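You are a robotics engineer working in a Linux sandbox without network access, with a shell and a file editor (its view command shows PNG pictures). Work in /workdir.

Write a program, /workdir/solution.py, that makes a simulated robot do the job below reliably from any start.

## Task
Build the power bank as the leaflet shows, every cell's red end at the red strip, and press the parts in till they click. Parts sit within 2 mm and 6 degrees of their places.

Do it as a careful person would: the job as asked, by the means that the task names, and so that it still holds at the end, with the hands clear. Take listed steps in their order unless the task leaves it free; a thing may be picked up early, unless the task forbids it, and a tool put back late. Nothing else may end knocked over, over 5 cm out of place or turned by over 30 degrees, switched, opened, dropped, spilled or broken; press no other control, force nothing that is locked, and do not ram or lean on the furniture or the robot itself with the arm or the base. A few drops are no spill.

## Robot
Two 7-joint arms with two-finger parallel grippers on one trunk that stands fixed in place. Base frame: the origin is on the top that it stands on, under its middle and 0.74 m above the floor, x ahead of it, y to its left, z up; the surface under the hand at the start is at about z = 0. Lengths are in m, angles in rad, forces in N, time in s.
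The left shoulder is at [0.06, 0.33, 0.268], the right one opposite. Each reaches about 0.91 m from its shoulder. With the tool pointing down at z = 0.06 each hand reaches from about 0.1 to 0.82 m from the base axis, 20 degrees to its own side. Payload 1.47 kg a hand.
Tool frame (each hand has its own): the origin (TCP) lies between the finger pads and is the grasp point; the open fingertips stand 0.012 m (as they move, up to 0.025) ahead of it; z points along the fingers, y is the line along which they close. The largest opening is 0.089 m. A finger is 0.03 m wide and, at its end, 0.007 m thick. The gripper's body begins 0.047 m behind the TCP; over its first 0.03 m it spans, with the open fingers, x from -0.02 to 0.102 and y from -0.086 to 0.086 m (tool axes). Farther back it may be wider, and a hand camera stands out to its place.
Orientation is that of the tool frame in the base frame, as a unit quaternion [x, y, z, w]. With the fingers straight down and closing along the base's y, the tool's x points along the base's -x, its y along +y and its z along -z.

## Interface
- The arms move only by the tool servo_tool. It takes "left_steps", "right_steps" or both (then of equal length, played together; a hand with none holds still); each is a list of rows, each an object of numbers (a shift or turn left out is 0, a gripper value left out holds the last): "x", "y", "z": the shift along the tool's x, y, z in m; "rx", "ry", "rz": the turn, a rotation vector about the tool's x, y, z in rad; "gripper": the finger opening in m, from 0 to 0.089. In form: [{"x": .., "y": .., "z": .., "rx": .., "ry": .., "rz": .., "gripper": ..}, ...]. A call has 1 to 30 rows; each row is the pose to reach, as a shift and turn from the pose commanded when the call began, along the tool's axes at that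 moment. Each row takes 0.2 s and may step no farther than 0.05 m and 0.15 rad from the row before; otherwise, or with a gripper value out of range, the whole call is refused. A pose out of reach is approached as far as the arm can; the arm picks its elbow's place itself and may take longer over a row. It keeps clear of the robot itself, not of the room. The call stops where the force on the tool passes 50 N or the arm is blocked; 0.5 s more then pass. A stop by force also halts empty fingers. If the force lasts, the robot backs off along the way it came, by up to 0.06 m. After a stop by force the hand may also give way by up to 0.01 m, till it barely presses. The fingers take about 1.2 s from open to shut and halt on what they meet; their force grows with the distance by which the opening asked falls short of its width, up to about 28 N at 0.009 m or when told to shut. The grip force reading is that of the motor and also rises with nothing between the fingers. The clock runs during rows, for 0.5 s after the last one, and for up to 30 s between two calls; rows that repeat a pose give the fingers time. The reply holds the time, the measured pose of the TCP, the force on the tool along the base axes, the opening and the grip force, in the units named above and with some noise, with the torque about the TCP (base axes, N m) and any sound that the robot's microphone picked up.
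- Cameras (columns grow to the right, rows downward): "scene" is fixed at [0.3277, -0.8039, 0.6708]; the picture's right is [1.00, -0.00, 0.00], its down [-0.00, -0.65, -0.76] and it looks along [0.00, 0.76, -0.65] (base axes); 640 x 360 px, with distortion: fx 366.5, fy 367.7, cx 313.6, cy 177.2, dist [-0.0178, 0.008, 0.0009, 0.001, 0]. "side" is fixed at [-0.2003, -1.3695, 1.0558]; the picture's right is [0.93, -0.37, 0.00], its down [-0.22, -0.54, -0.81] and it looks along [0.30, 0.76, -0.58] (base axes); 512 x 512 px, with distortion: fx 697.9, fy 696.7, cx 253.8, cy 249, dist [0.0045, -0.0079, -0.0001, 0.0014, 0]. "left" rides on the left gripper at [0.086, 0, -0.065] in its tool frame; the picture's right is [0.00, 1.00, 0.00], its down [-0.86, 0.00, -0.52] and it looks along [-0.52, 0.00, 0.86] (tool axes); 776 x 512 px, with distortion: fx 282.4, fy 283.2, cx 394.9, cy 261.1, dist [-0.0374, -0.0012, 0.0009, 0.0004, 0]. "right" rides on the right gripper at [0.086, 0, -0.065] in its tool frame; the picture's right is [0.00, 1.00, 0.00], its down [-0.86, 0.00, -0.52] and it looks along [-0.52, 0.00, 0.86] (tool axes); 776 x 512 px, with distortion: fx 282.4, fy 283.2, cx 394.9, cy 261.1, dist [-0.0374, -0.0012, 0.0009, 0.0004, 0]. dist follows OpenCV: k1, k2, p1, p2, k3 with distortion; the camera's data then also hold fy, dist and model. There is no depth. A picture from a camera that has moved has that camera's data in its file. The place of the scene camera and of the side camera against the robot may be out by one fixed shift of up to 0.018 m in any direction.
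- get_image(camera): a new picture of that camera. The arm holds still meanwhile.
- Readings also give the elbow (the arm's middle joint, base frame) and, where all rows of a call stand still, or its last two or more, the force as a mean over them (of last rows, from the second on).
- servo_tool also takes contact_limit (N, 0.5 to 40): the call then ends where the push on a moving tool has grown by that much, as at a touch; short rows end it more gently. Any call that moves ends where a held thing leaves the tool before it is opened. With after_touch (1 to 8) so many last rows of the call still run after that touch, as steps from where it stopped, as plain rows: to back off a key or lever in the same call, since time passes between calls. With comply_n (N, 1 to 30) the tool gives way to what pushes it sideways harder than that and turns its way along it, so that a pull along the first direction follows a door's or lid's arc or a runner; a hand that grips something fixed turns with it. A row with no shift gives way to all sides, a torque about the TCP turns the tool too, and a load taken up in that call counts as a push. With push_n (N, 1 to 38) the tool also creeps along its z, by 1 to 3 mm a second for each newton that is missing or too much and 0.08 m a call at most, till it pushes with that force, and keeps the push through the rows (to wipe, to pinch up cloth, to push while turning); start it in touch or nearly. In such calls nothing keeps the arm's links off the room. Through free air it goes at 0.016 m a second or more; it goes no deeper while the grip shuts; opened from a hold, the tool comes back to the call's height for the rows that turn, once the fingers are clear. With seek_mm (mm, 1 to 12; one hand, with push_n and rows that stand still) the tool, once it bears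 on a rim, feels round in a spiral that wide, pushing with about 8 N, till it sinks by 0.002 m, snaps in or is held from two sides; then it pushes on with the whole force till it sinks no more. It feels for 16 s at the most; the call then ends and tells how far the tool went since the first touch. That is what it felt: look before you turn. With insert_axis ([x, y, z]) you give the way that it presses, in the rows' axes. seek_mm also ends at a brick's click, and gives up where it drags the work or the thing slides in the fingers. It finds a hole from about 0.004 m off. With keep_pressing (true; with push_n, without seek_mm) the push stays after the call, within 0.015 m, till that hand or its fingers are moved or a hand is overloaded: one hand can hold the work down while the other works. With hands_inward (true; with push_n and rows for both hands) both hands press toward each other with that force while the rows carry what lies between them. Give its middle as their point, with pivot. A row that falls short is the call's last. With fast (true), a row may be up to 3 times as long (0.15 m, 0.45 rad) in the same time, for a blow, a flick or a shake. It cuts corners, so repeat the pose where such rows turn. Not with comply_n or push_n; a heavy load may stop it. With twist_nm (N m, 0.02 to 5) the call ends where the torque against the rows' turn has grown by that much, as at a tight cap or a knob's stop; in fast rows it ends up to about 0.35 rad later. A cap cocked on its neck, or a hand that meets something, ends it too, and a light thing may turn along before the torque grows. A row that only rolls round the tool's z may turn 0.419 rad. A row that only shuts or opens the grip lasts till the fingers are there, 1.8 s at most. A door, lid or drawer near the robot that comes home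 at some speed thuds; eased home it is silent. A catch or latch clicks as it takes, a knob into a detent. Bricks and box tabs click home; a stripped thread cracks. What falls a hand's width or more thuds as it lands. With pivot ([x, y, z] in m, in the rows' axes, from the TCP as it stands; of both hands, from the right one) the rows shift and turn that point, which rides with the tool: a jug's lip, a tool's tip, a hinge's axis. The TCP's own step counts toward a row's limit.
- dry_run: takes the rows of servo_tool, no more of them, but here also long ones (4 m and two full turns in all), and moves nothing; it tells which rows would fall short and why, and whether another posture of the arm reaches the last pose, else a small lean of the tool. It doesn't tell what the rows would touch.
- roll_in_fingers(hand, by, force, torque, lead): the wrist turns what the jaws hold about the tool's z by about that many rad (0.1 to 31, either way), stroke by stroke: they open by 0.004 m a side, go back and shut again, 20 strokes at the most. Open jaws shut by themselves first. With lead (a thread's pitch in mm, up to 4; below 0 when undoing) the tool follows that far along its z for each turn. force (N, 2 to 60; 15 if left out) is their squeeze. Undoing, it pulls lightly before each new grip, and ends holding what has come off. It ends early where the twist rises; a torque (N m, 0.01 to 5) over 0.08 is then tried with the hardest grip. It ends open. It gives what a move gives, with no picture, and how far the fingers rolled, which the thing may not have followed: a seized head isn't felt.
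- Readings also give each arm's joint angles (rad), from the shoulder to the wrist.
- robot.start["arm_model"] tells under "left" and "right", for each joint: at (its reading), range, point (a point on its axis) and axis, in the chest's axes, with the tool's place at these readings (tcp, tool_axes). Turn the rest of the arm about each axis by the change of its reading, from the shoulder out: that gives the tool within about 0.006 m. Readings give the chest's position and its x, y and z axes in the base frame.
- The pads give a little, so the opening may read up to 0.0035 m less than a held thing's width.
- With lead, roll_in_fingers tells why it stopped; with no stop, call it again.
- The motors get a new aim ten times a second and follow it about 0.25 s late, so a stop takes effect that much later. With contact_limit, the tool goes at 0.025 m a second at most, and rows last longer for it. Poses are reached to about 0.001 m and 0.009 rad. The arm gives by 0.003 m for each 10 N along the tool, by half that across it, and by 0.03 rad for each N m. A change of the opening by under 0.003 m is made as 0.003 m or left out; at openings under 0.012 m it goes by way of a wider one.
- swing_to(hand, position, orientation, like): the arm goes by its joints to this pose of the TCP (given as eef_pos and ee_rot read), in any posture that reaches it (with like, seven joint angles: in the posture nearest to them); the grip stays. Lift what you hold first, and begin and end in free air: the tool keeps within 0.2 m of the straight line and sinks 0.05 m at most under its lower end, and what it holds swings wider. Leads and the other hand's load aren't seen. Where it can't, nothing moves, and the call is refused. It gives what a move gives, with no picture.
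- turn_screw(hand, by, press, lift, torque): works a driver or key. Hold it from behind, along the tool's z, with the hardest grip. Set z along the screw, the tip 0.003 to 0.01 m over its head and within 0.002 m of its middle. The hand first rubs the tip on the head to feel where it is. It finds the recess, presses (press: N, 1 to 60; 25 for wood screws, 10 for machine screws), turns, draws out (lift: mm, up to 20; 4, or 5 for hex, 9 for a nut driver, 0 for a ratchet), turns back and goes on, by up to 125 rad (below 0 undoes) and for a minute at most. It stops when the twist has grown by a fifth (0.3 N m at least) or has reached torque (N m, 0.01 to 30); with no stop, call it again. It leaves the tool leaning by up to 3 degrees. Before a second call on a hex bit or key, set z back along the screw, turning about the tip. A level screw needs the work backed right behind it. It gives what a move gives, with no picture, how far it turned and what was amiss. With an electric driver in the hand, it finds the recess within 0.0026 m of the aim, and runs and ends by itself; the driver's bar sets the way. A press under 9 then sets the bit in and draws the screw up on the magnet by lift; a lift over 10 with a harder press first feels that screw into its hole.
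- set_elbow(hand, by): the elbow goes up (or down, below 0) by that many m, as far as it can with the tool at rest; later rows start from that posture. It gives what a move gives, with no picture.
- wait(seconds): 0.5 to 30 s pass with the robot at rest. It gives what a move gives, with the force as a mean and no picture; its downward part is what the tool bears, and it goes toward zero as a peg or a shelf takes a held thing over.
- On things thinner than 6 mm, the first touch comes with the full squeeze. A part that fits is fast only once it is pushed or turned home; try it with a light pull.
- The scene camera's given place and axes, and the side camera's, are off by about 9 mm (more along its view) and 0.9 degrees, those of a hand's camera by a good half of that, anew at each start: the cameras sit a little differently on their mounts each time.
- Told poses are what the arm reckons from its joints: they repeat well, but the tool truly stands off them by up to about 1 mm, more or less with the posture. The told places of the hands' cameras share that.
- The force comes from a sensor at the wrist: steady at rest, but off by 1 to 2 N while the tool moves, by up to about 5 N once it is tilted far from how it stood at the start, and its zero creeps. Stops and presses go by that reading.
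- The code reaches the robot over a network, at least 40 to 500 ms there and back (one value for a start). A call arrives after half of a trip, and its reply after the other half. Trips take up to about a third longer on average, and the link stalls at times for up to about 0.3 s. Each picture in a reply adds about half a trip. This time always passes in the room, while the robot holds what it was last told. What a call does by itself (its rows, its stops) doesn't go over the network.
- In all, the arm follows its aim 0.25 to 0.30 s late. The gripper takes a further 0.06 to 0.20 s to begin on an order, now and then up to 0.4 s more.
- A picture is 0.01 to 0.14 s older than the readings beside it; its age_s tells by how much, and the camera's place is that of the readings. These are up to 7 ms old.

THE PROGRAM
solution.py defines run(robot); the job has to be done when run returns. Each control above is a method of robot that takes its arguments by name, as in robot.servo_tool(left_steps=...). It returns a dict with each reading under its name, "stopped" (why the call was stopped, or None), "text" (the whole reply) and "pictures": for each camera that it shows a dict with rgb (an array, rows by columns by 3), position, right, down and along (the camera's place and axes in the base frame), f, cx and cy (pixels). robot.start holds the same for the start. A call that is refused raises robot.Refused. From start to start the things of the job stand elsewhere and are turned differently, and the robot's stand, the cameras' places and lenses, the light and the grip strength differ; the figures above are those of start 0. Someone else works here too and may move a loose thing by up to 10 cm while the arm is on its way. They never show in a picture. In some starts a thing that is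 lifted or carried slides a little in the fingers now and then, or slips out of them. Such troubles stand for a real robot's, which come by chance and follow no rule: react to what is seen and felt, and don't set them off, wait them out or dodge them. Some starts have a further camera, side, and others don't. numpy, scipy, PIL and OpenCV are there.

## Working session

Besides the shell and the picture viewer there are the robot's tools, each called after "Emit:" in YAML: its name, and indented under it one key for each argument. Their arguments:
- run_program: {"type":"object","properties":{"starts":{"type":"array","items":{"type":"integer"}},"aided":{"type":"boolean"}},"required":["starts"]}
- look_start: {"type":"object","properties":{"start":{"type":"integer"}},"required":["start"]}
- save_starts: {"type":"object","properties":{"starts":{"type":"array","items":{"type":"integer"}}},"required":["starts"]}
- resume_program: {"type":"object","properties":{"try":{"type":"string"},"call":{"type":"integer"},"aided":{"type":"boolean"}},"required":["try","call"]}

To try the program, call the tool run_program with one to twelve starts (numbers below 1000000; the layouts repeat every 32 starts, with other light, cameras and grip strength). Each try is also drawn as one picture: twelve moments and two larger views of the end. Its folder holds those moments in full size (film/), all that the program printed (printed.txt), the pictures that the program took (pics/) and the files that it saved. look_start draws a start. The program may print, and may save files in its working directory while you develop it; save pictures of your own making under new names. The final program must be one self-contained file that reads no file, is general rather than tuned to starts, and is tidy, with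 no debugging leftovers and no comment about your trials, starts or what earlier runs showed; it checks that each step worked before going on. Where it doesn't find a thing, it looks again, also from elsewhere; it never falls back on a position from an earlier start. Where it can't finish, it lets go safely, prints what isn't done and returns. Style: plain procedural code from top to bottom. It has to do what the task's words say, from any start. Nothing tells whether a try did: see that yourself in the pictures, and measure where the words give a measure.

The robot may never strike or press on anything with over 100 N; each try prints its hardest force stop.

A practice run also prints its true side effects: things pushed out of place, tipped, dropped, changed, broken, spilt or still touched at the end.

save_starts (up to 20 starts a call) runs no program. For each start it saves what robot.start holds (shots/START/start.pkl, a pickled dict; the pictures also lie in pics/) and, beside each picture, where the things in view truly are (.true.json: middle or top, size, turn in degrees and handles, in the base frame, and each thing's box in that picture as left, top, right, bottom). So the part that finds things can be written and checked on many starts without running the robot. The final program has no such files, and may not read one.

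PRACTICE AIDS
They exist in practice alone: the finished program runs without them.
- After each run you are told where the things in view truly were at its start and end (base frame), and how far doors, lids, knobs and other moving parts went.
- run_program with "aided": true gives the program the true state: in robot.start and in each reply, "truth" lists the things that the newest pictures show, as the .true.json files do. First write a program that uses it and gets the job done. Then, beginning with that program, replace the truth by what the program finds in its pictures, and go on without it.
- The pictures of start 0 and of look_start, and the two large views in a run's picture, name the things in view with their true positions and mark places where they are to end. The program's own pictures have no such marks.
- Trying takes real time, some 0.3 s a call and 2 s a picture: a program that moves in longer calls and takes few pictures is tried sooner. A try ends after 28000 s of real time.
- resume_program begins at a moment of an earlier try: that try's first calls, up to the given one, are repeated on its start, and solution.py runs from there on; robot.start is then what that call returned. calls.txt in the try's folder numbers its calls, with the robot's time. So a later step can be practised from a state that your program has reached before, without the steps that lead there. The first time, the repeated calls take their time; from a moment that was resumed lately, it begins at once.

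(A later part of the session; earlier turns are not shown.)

```bash
cd /workdir && cat src/g_plan.py src/f_look.py src/y_dbg.py src/t_x.py src/t_drop.py
```

```text
# ---------------------------------------------------------------- choosing a grasp

GRIPPER_BODY = np.r_[corners([0.105], (-0.03, 0.03), [-0.05]), corners((-0.02, 0.02), (-0.065, 0.065), [-0.047])]
FINGER_PLAY = 0.006


def lowest_fingertip(tool, width):
    outer = width / 2 + FINGER_PLAY + 0.007
    return apply(tool, corners((-0.015, 0.015), (-outer, outer), [tip_reach(width)]))[:, 2].min()


def tip_offset(hand, tool):
    return apply(tool, (0, 0, 0.025))[:2] - SHOULDER[hand]


def least_radius(hand, tool):
    """About how near to the arm's foot the fingertips get with the tool turned like this."""
    _, _, _, twist, _, lean_in = to_polar(hand, tool, 0)
    return 0.165 - 0.15 * lean_in + 0.03 * max(-np.cos(twist), 0)


def awkwardness(hand, tool, margin=0.0):
    """0 where the arm reaches the pose with ease, more where it may not, infinite where it is not to try."""
    radius = np.linalg.norm(tip_offset(hand, tool))
    short, body = least_radius(hand, tool) + margin - radius, apply(tool, GRIPPER_BODY)
    by_trunk = np.linalg.norm(body[:, :2], axis=1).min() < 0.06
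    to_other_arm = np.linalg.norm(body[:, :2] - SHOULDER[other_hand(hand)], axis=1).min()
    if short > 0.03 or radius > 0.72 or by_trunk or to_other_arm < 0.07 or posture_for(hand, [tool]) is None:
        return np.inf
    into_leaflet = (body[:, 0] - 0.4 * body[:, 2]).max() - world["front"] - 0.11
    return (max(short, 0) / 0.01 + max(radius - 0.5, 0) / 0.1 + max(into_leaflet, 0) / 0.005
            + 8 * (to_other_arm < 0.15) + 0.2 * (not suits(hand, tool, 0)))


def obstacles(part):
    """Points on the case and on the other things near this part."""
    points = [apply(world["case"]["left"], grid(flat((x0 + x1) / 2, side * (y0 + y1) / 2, top, 0), ((x1 - x0) / 2, (y1 - y0) / 2),
                                                min(x1 - x0, y1 - y0, 8) / 2) * MM)
              for x0, x1, y0, y1, top in CASE_BLOCKS for side in (-1, 1)]
    for name, place in [other for other in known_things() if other is not part]:
        thing = THINGS[name]
        top = grid(np.eye(4), thing["half size"], min(4, *thing["half size"]))
        if name == "cell":
            top[..., 2] = np.sqrt(np.maximum(CELL_RADIUS ** 2 - top[..., 0] ** 2, 0))
            points.append(apply(place, top * MM))
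        else:
            points += [apply(place, (top + (0, 0, height)) * MM) for height in (0, -thing["depth"])]
        if name == "cover":
            points.append(apply(place, grid(flat(0, 0, thing["peak"], 0), (44, 8), 4) * MM))
    points = np.concatenate([some.reshape(-1, 3) for some in points])
    return np.r_[points[np.linalg.norm(points - part[1][:3, 3], axis=1) < 0.2], [(0, 0, -1)]]


def clearance(tool, width, points):
    """How far the points are from the room that the open fingers and the gripper's body sweep on their way in."""
    x, y, z = apply(inverse(tool), points).T
    behind = tip_reach(width) - z
    fingers = np.max([np.abs(x) - 0.015, np.abs(y) - width / 2 - FINGER_PLAY - 0.0075 - 0.15 * behind, -behind], axis=0)
    body = np.max([np.abs(x - 0.041) - 0.063, np.abs(y) - 0.07, z + 0.045], axis=0)
    return min(fingers.min(), body.min())


def usual_holds(name):
    """The part's own grips from above, also slid along the fingers and leant."""
    thing, holds = THINGS[name], []
    for heading, width, depth, rim, drawback in thing["grips"]:
        by_ends = name == "cell" and heading == ALONG_X
        slides = (0, -7, 7) if by_ends else (0, -12, 12, -22, 22) if name == "cell" else (0,)
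        pitches = (0,) if by_ends or max(thing["half size"]) > 40 else (0, -8, 8, -16, 16, -23, 23)
        spins = (0, -8, 8, -16, 16, -23, 23) if name == "cell" else (0,)
        for flip, slide, pitch, spin in itertools.product((0, np.pi), slides, pitches, spins):
            tips = pointing_down(thing.get("grip shift", 0) * MM * (heading == ALONG_X), 0, -depth * MM, heading + flip)
            grasp = tips @ pose((slide * MM, 0, 0), (0, np.radians(pitch), 0)) @ pose((0, 0, -tip_reach(width * MM)))
            holds.append({"cost": drawback + (abs(pitch) + abs(spin)) / 12 + abs(slide) / 15, "grasp": grasp,
                          "spin": np.radians(spin), "width": width * MM, "rim": rim, "thin": depth > thing["depth"] - 2})
    return holds


def other_holds(name):
    """Grips across any two faces of a part, from any side."""
    half, holds = np.array([*THINGS[name]["half size"], THINGS[name]["depth"] / 2]), []
    for across, inward, beside in itertools.permutations(range(3)):
        reach = half[beside]
        slides = [0] + [0.5 * reach, 0.75 * reach, reach + 6, reach + 11.5] * int(reach > 3)
        bites = [6, 3.5] if half[inward] > 3.5 else [2 * half[inward] - 0.7]
        for side, flip, slide, bite in itertools.product((-1, 1), (-1, 1), {*slides, *np.negative(slides)}, bites):
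            grasp, width, overlap = np.eye(4), 2 * half[across] * MM, reach + 15 - abs(slide)
            grasp[:3, 1], grasp[:3, 2] = flip * np.eye(3)[across], side * np.eye(3)[inward]
            grasp[:3, 0] = np.cross(grasp[:3, 1], grasp[:3, 2])
            grasp[:3, 3] = apply(grasp, (slide, 0, bite - half[inward] - tip_reach(width) / MM)) * MM - (0, 0, half[2] * MM)
            cost = 3 + abs(slide) / 40 + (overlap < 10) + 2 * (overlap < 5) + (bite < bites[0])
            if width < 0.06:
                holds.append({"cost": cost, "grasp": grasp, "spin": 0, "width": width, "rim": None, "thin": len(bites) == 1})
    return holds


def holds_for(name):
    if name not in world["holds"]:
        holds = usual_holds(name) + ([] if name in ("cell", "cover") else other_holds(name))
        world["holds"][name] = sorted(holds, key=lambda hold: hold["cost"])
    return world["holds"][name]


def gripper_points(hold):
    inner, tip = hold["width"] / 2, tip_reach(hold["width"])
    fingers = corners(np.linspace(-0.015, 0.015, 7), (-inner - 0.008, -inner, inner, inner + 0.008), tip - np.arange(0, 0.07, 0.005))
    body = corners(np.linspace(-0.03, 0.112, 7), np.linspace(-0.09, 0.09, 7), (-0.04, -0.08, -0.12))
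    return apply(hold["grasp"], np.r_[fingers, body])


def second_hold(name, first):
    """The best hold from above for the other hand while this one lasts, and its cost."""
    if "second" not in first:
        first["second"] = (np.inf, None)
        for hold in holds_for(name):
            if hold["grasp"][2, 2] < -0.999 and hold["cost"] < first["second"][0]:
                room = min(clearance(one["grasp"], one["width"], gripper_points(other)) for one, other in ((hold, first), (first, hold)))
                cost = hold["cost"] + max(4 - room / MM, 0)
                if room > 0.9 * MM and cost < first["second"][0]:
                    first["second"] = (cost, hold)
    return first["second"]


def was_refused(hand, posture, tool):
    return any((hand, posture) == refusal[:2] and distance(tool, refusal[2]) < 0.025 for refusal in world["refused"])


def hover_over(hand, tool, back):
    """The pose from which the camera has the grasp in the middle of its picture, moved off the arm's foot if need be."""
    hover = tool @ pose((0, 0, -back))
    out = tip_offset(hand, hover)
    short = max(least_radius(hand, hover) + 0.02, 0.19) - np.linalg.norm(out)
    return pose(np.r_[out / np.linalg.norm(out) * max(short, 0), 0]) @ hover


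def plans_with(hand, part, hold, tool, seat):
    """The ways for this arm to take the part with this tool pose: straight to its seat, or to set it down first."""
    name, place = part
    hover, seated = hover_over(hand, tool, 0.12 if name == "cover" else 0.085), world["case"][hand] @ seat @ hold["grasp"]
    fits_in = hold["rim"] is not None and (upright(place) or max(THINGS[name]["half size"]) > 28)
    for posture in (0, 1, -1):
        if all(suits(hand, spot, posture) for spot in (tool, hover)) and not was_refused(hand, posture, tool):
            detour = awkwardness(hand, seated) if fits_in and suits(hand, seated, posture) else np.inf
            direct = detour < 6 and not was_refused(hand, posture, seated)
            cost = (detour if direct else 6) + 0.5 * (posture != world["posture"][hand]) + 0.05 * abs(posture)
            yield {"cost": cost + 2 * (posture != 0 and hold["grasp"][2, 2] > -0.8), "hand": hand, "posture": posture,
                   "part": part, "hold": hold, "tool": tool, "hover": hover, "seated": seated, "direct": direct,
                   "held": inverse(hold["grasp"]), "gap": hold["width"] + 2 * FINGER_PLAY}


def choose_grasp(name, seat):
    """The best part, hand and hold to fill this seat; a part that has fallen comes first."""
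    best = {"cost": np.inf}
    for part in [part for part in world["loose"] if part[0] == name]:
        place, others, located = part[1], obstacles(part), part is world["located"]
        ground = np.clip(box_corners(*part)[:, 2].min(), 0, 4 * MM)
        for hold in holds_for(name):
            cost, width = hold["cost"] + 20 * (not located), hold["width"]
            if cost >= best["cost"]:
                break
            tool = place @ pose(turn=(0, hold["spin"], 0)) @ hold["grasp"]
            too_low = ground + MM - lowest_fingertip(tool, width)
            if tool[2, 2] > -0.75 or too_low > (5 if hold["thin"] else 2) * MM:
                continue
            cost += max(too_low / MM - 2, 0) + 1.5 * max(2 - clearance(tool, width, others) / MM, 0)
            cost += 15 * (located and world["unmeasured"] and width < 18 * MM)
            if hold["grasp"][2, 2] > -0.8 and cost < best["cost"]:
                cost += second_hold(name, hold)[0]
            for hand in HANDS:
                effort = cost + 0.3 * min(distance(world["aim"][hand], tool) / 0.15, 3)
                effort += awkwardness(hand, tool) if effort < best["cost"] else 0
                for plan in plans_with(hand, part, hold, raised(tool, max(too_low, 0)), seat) if effort < best["cost"] else ():
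                    best = min(best, dict(plan, cost=plan["cost"] + effort), key=lambda plan: plan["cost"])
    return best if best["cost"] < np.inf else None


def free_spots(plan):
    """Poses for setting the held part down upright on bare table, the best first."""
    hand, name, step = plan["hand"], plan["part"][0], 0.006
    points = grid(flat(0.28, world["jig"][1][1, 3], 0, 0), (0.24, 0.54), step)
    bare = (paint_maps(world["survey"], points, ["white"])[0] > 0.6) & on_bench(points, 0.02)
    for other, place in [world["jig"]] + world["loose"]:
        bare &= (np.abs(apply(inverse(place), points)[..., :2]) / MM > np.maximum(THINGS[other]["half size"], 15)).any(-1)
    room = cv2.distanceTransform(np.pad(bare, 1).astype(np.uint8), cv2.DIST_L2, 5)[1:-1, 1:-1] * step
    footprint, spots = grid(np.eye(4), THINGS[name]["half size"], min(THINGS[name]["half size"])) * MM, []
    for point in points[::4, ::4][room[::4, ::4] > 0.03]:
        for turn in (0, np.pi / 2, -np.pi / 2, np.pi):
            spot = flat(*point[:2], THINGS[name]["depth"] * MM, yaw_of(world["jig"][1]) + 0.95 * turn)
            space, tool = sample(room, (apply(spot, footprint) - points[0, 0])[..., :2] / step).min(), spot @ inverse(plan["held"])
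            if space > 0.012 and np.linalg.norm(point) > 0.17 and suits(hand, tool, plan["posture"]):
                cost = awkwardness(hand, tool, 0.08) + max(0.04 - space, 0) / 0.005
                spots.append((cost + 0.4 * abs(turn) + 3 * np.linalg.norm(point - world["jig"][1][:3, 3]), spot))
    return [spot for cost, spot in sorted(spots, key=lambda spot: spot[0]) if cost < np.inf]


def meeting_poses(plan, second):
    """Poses of both tools for handing the part over beyond the case, each hand from its own side, the best first."""
    giver, taker = plan["hand"], other_hand(plan["hand"])
    grasps, middle = (inverse(plan["held"]), second["grasp"]), (0, 0, -THINGS[plan["part"][0]]["depth"] / 2 * MM)
    onward = Rotation.align_vectors([(0, OUTER_SIDE[taker], 0)], [grasps[0][:3, 2] - grasps[1][:3, 2]])[0].as_rotvec()
    choices = []
    for roll, swivel in itertools.product(np.arange(16) * np.pi / 8, (0, -0.35, 0.35)):
        place = flat(world["front"] + 0.02, 0, 0, swivel) @ pose(turn=(0, roll, 0)) @ pose(turn=onward) @ inverse(pose(middle))
        bodies = np.concatenate([apply(place @ grasp, GRIPPER_BODY) for grasp in grasps] + [box_corners(plan["part"][0], place)])
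        tools = [raised(place, 0.075 - bodies[:, 2].min()) @ grasp for grasp in grasps]
        if max(tool[2, 2] for tool in tools) < 0.1 and suits(giver, tools[0], plan["posture"]) and suits(taker, tools[1], 0):
            twists = [to_polar(hand, tool, 0)[3] for hand, tool in zip((giver, taker), tools)]
            choices.append((2 * (tools[0][2, 2] + tools[1][2, 2]) + abs(swivel) + 0.1 * np.square(twists).sum(), tools))
    return [tools for _, tools in sorted(choices, key=lambda choice: choice[0])]


# ---------------------------------------------------------------- looking round

def survey(radius=0.33, height=0.32, bearings=(-1.1, -0.35, 0.4, 1.2)):
    views = []
    for hand in sorted(HANDS, key=world["parked"].get):
        for bearing in sorted(bearings, reverse=world["parked"][hand]):
            travel(hand, from_polar(hand, radius, bearing * OUTER_SIDE[hand], height, 0.0, lean_in=-0.1), 0.089)
            views.append(take_view(hand))
    world["survey"] = views


def view_from_above(hand, point, height, twist):
    radius, bearing = to_polar(hand, pointing_down(min(point[0], world["front"]), point[1], 0, 0), 0)[:2]
    travel(hand, from_polar(hand, np.clip(radius, 0.26, 0.66), np.clip(bearing, -1.9, 1.9), height, twist), 0.089)
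    return take_view(hand)


def look_at_case(hand, jig):
    """Views the case from all sides, which also calibrates this hand's camera; tells whether that worked."""
    sightings, case = [], None
    for twist, height, along in ((0, 0.2, 0), (-2.3, 0.13, 0), (-0.8, 0.11, 0), (0, 0.12, -0.07), (0, 0.12, 0.07),
                                 (0.8, 0.13, 0), (2.3, 0.11, 0)):
        view = view_from_above(hand, apply(jig, (along, 0, 0)), height, twist)
        if case is None:
            seen = find("jig", [view], jig[:2, 3], (0.03, 0.03), yaws=yaw_of(jig) + np.radians(np.arange(-6, 7)))
            guesses = [flat(*place[:2, 3], 0, yaw_of(place) + turn) for place in seen for turn in (0, np.pi)]
        else:
            guesses = [case]
        fits = [fit_case(view, fit_case(view, guess, 0.014)[0], 0.003) for guess in guesses]
        for place, numbers, pixels in sorted(fits, key=lambda fit: -len(fit[1]))[:1]:
            if len(numbers) >= 9:
                sightings.append((view, numbers, pixels))
                case = world["case"][hand] = calibrate(hand, sightings, place)
    note("case", hand, [len(s[1]) for s in sightings], None if case is None else np.r_[case[:2, 3] * 1000, np.degrees(yaw_of(case))])
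    return len(sightings) >= 3


def find_case():
    for radius, height in ((0.33, 0.32), (0.30, 0.24)):
        survey(radius, height)
        world["table colour"] = {hand: table_colour([view for view in world["survey"] if view["hand"] == hand]) for hand in HANDS}
        for jig in find("jig", world["survey"], (0.28, 0), (0.2, 0.5)):
            world["front"] = jig[0, 3] + 0.08
            if all([look_at_case(hand, jig) for hand in HANDS[::-1]]):
                world["jig"] = ("jig", raised(world["case"]["left"], jig[2, 3]))
                return True
    return False


def as_supplied(name, place, before):
    """Of a part that looks alike both ways round from above, takes the way that is nearer to the pose before."""
    against = np.cos(yaw_of(place) - yaw_of(before)) < 0
    return place @ flat(0, 0, 0, np.pi) if "alike" in THINGS[name] and against else place


def find_loose_parts(reach=0.25):
    world["loose"] = []
    for name in filter(open_seats, THINGS):
        taken = [world["jig"]] + world["loose"] + [part for part in world["ruled out"] if part[0] == name]
        found = find(name, world["survey"], (0.26, world["jig"][1][1, 3]), (reach, 0.66), len(open_seats(name)), taken)
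        world["loose"] += [(name, as_supplied(name, place, world["jig"][1])) for place in found]


def look_closely(name, views, before):
    """Renews what is known of such parts round this pose, and farther round if none is there; tells whether it saw one."""
    middle, known = before[:2, 3], world["loose"]
    for half in (0.035, 0.13):
        world["loose"] = [part for part in known if part[0] != name or np.abs(part[1][:2, 3] - middle).max() > half - 0.005]
        count = max(len(open_seats(name)) - sum(other == name for other, _ in world["loose"]), 1)
        fits = [fit_resting(name, views, place, THINGS[name]["heights"])
                for place in find(name, views, middle, (half, half), count, [world["jig"]] + world["loose"])]
        note_close(name, half, fits)
        found = [(name, as_supplied(name, place, before)) for place, support in fits if support > 0.55]
        world["loose"] += found
        if found:
            return True
    world["loose"] = known
    return False


def is_at(name, views, place):
    return likeness_of(name, views, 1)(place[None])[0] > 0.55 * THINGS[name]["least likeness"]


def look_round(name, before):
    """Views a place from four sides and searches it for a part that lies any way up; tells whether it found one."""
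    thing, near = THINGS[name], before
    world["last place"][name] = before
    for _ in range(3):
        hand = min(HANDS, key=lambda hand: abs(np.linalg.norm(near[:2, 3] - SHOULDER[hand]) - 0.4) + 0.1 * world["parked"][hand])
        views = [view_from_above(hand, near[:3, 3], 0.12, twist) for twist in (-2.3, -0.8, 0.8, 2.3)]
        place, likeness = locate(name, views, near, 0.16)
        note_located(name, place, likeness)
        if likeness < thing["least likeness"] - 0.08:
            return False
        if np.linalg.norm(place[:2, 3] - near[:2, 3]) < 0.06:
            break
        near = place
    if likeness < thing["least likeness"]:
        return False
    place = way_round(name, place, views, before)
    if upright(place):
        fine, support = fit_resting(name, views, place, [place[2, 3] / MM])
        note_close(name, 0, [(fine, support)])
        place = fine if support > 0.6 and distance(fine, place) < 0.02 else place
    world["located"], world["unmeasured"] = (name, place), thing.get("alike") == 8
    world["loose"].append(world["located"])
    return True


def search_again(name, number):
    """Looks over the whole table from new places, then round where the part was last, then into the case."""
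    survey(*[(0.33, 0.32), (0.30, 0.22), (0.38, 0.26)][number])
    find_loose_parts(0.25 + 0.03 * number)
    before = world["last place"].get(name, world["jig"][1])
    if sum(other == name for other, _ in world["loose"]) < len(open_seats(name)):
        spots = [pose((0.1 * number * np.cos(turn), 0.1 * number * np.sin(turn), 0)) @ before for turn in (0, 2.1, -2.1)]
        any(look_round(name, spot) for spot in spots[:3 if number else 1] + [world["jig"][1]])
        world["last place"][name] = before




np.set_printoptions(precision=1, suppress=True, linewidth=220)
import pickle
def extra(r): return ' | '.join(l for l in r['text'].split('\n') if l.strip() and not any(l.startswith(k) for k in ('left_','right_','chest','clock','truth','left joints','right joints','stopped in row')))[:260]
def log(*a):
    with open('log.txt','a') as f: print(*a,file=f)
def note(*a):
    log(*a)
    with open('notes.txt','a') as f: print(*a,file=f)
def six(T): return np.r_[T[:3,3]*1000,np.degrees(turn_of(T))]
CALLS=[0]
def note_move(hand, miss, r, options):
    e=extra(r)
    log(' mv',CALLS[0],hand[0],'t%.0f'%r['clock'],'at',np.array(r[hand+'_eef_pos'])*1000,'miss',miss*1000,'F',np.array(r[hand+'_wrist_force']),'op %.1f'%(r[hand+'_opening']*1000),options or '','STOP' if r['stopped'] else '',e,'q',' '.join('%.1f'%q for q in r[hand+'_joint angles']))
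    if 'out of reach' in e or (r['stopped'] and not options) or ('heard' in e and 'snap' not in e): note('!!',CALLS[0],hand,e[:150],r['stopped'])
def note_swing(hand, like, tool):
    r=world['reply'];log(' swing',CALLS[0],hand[0],'t%.0f'%r['clock'],np.round(r[hand+'_joint angles'],2).tolist(),(measured(hand)[:3,3]-tool[:3,3])*1000,extra(r))
def note_fit(*a): pass
def note_score(name,s,P): log('  found',name,'%.2f'%s,P[:3,3]*1000,'%.0f'%np.degrees(yaw_of(P)))
NAMES={'red c':'red strip','white c':'white strip','blue':'board','charge':'display','orange':'plate','white t':'lens','purple':'key','green':'cell','yellow':'bar'}
def true_of(name,near):
    T=[t for t in TRUTH[0] or [] if any(t['name'].startswith(k) and v==name for k,v in NAMES.items())]
    return min(T,key=lambda t:np.linalg.norm(np.array(t['centre'])-near)) if T else None
def versus(name,P):
    t=true_of(name,P[:3,3])
    if t is None: return ''
    c=np.array(t['centre'])+(0,0,0 if name=='cell' else THINGS[name]['depth']*MM/2)
    return 'true %s %.0f tilt %s'%(apply(inverse(P),c)*1000,np.degrees(wrap(2*(np.radians(t['yaw'])-yaw_of(P)))/2),t.get('tilt') if name!='cell' else '')
def note_close(name,half,fits): note('  close',half,*['%s %.0f s%.2f %s;'%(P[:3,3]*1000,np.degrees(yaw_of(P)),s,versus(name,P)) for P,s in fits])
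LASTPLAN=[None]
def note_plan(name,p):
    TAG[0]=name
    if p is None: return note('plan',name,None)
    pol=to_polar(p['hand'],p['tool'],0)
    note('plan',name,'call',CALLS[0],'t%.0f'%world['reply']['clock'],p['hand'],'cost %.1f'%p['cost'],'w%.0f'%(p['hold']['width']*1000),'p%d'%p['posture'],'' if p['direct'] else 'FETCH z%.1f'%p['hold']['grasp'][2,2],p['part'][1][:3,3]*1000,'r%.0f tw%.1f lean %.2f %.2f'%(np.linalg.norm(tip_offset(p['hand'],p['tool']))*1000,pol[3],pol[4],pol[5]))
    LASTPLAN[0]=p
def note_case(p,case,numbers): note('  case',len(numbers),six(inverse(world['case'][p['hand']])@case)[[0,1,2,5]],'view',len(_VIEWS)-1)
def note_held(p,held,s): note('  held',six(inverse(p['held'])@held),'s%.2f'%s,'op %.1f'%(opening(p['hand'])*1000),versus(p['part'][0],measured(p['hand'])@p['held']))
SEAT=[None]
def note_seat(p,seat): SEAT[0]=seat
def inseat(p): return six(inverse(world['case'][p['hand']]@SEAT[0])@measured(p['hand'])@p['held'])[[0,1,2,5]]
def note_in(p,above): note('  in above %.1f'%above,inseat(p),'call',CALLS[0])
def note_wall(p): note('  wall',inseat(p),force_on(p['hand']),np.array(world['reply'][p['hand']+'_ft_torque'])@world['case'][p['hand']][:3,:3]*100,'STOP' if world['reply']['stopped'] else '')
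def note_located(name,P,s):
    c=apply(P,np.array(THINGS[name]['body'][0][2])*MM);t=true_of(name,c)
    note('  located',name,'s%.2f'%s,c*1000,'yaw %.0f tilt %.0f'%(np.degrees(yaw_of(P)),np.degrees(np.arccos(P[2,2]))),t and ('true',np.array(t['centre'])*1000,t['yaw'],t.get('tilt')),'view',len(_VIEWS)-4)
def note_handover(p,q,taken):
    r=world['reply'];note('  handover',taken,'op',r['left_opening'],r['right_opening'],'F',np.array(r['left_wrist_force']),np.array(r['right_wrist_force']),'call',CALLS[0])
def note_after(hand,name,seat):
    TAG[0]='after '+name;take_view(hand);note('  after',versus(name,world['case'][hand]@seat))
_VIEWS=[];_take=take_view;TAG=['']
def take_view(hand):
    v=_take(hand);d={k:x for k,x in v.items() if k!='rgb'};d['tag']=TAG[0];d['truth']=TRUTH[0];d['mount']=world['mount'][hand].copy();d['call']=CALLS[0]
    d['case']=dict(world['case']);d['plan']={k:x for k,x in (LASTPLAN[0] or {}).items() if k!='hold'};d['built']=list(world['built']);d['loose']=list(world['loose'])
    _VIEWS.append(d);pickle.dump(_VIEWS,open('views.pkl','wb'));log(' view',len(_VIEWS)-1,hand,TAG[0]);return v
TRUTH=[None];_start=start_up
class _Spy:
    def __init__(s,r): s.r=r
    def __getattr__(s,k):
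        if k!='start': CALLS[0]+=1
        return getattr(s.r,k)
    def get_image(s,**k):
        CALLS[0]+=1;r=s.r.get_image(**k);TRUTH[0]=r.get('truth');return r
def start_up(robot): _start(_Spy(robot))
class Cap(Exception): pass
_play=play
def play(*a,**k):
    if world['reply']['clock']>CAP[0]: raise Cap()
    return _play(*a,**k)
CAP=[330]
def run(robot):
    start_up(robot);find_case();find_loose_parts()
    try:
        for name,_ in STEPS[:2]:
            seat=build_in(name)
            note('RESULT',name,seat is not None,'call',CALLS[0])
            if seat is None: break
            world['built'].append((name,seat))
    except Cap: note('CAP')
_carry=carry;DROP=[0];RNG=[None];TILT=[1.0]
def carry(plan,goal):
    if not DROP[0]: return _carry(plan,goal)
    DROP[0]-=1;hand=plan['hand'];rng=RNG[0];name=plan['part'][0]
    way=way_to(hand,goal);k=int(np.clip(rng.uniform(0,1.1),0,.999)*len(way));play(hand,way[:k+1])
    if name not in('cover','bar','cell') and rng.random()<TILT[0]:
        ax=np.array([1.,0,0]) if rng.random()<.8 else np.array([0,1.,0])
        move(hand,raised(world['aim'][hand],.01)@pose(turn=ax*rng.choice([-1,1])*rng.uniform(.4,.7)*(.3 if ax[1] and 'strip' in name else 1)))
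    at=measured(hand);set_fingers(hand,plan['gap']+.01);rise(hand,.13);set_fingers(hand,0)
    move(hand,pointing_down(*world['aim'][hand][:3,3],yaw_of(world['aim'][hand])))
    world['last hold'][hand]=at;note('DROPPED',name,at[:3,3]*1000)
    return False
def droptest(robot,names,skip=(),tilt=1.0):
    start_up(robot);find_case();find_loose_parts();TILT[0]=tilt
    RNG[0]=np.random.default_rng(int(abs(world['case']['left'][0,3])*1e7)%100000)
    for name,_ in STEPS:
        if name in skip: continue
        DROP[0]=int(name in names)
        seat=build_in(name)
        note('RESULT',name,seat is not None,'call',CALLS[0])
        if seat is None:
            print('Not done',name)
            for h in HANDS:
                if opening(h)<.07: set_fingers(h,.08)
        else: world['built'].append((name,seat))
    for h in HANDS: park(h)
```

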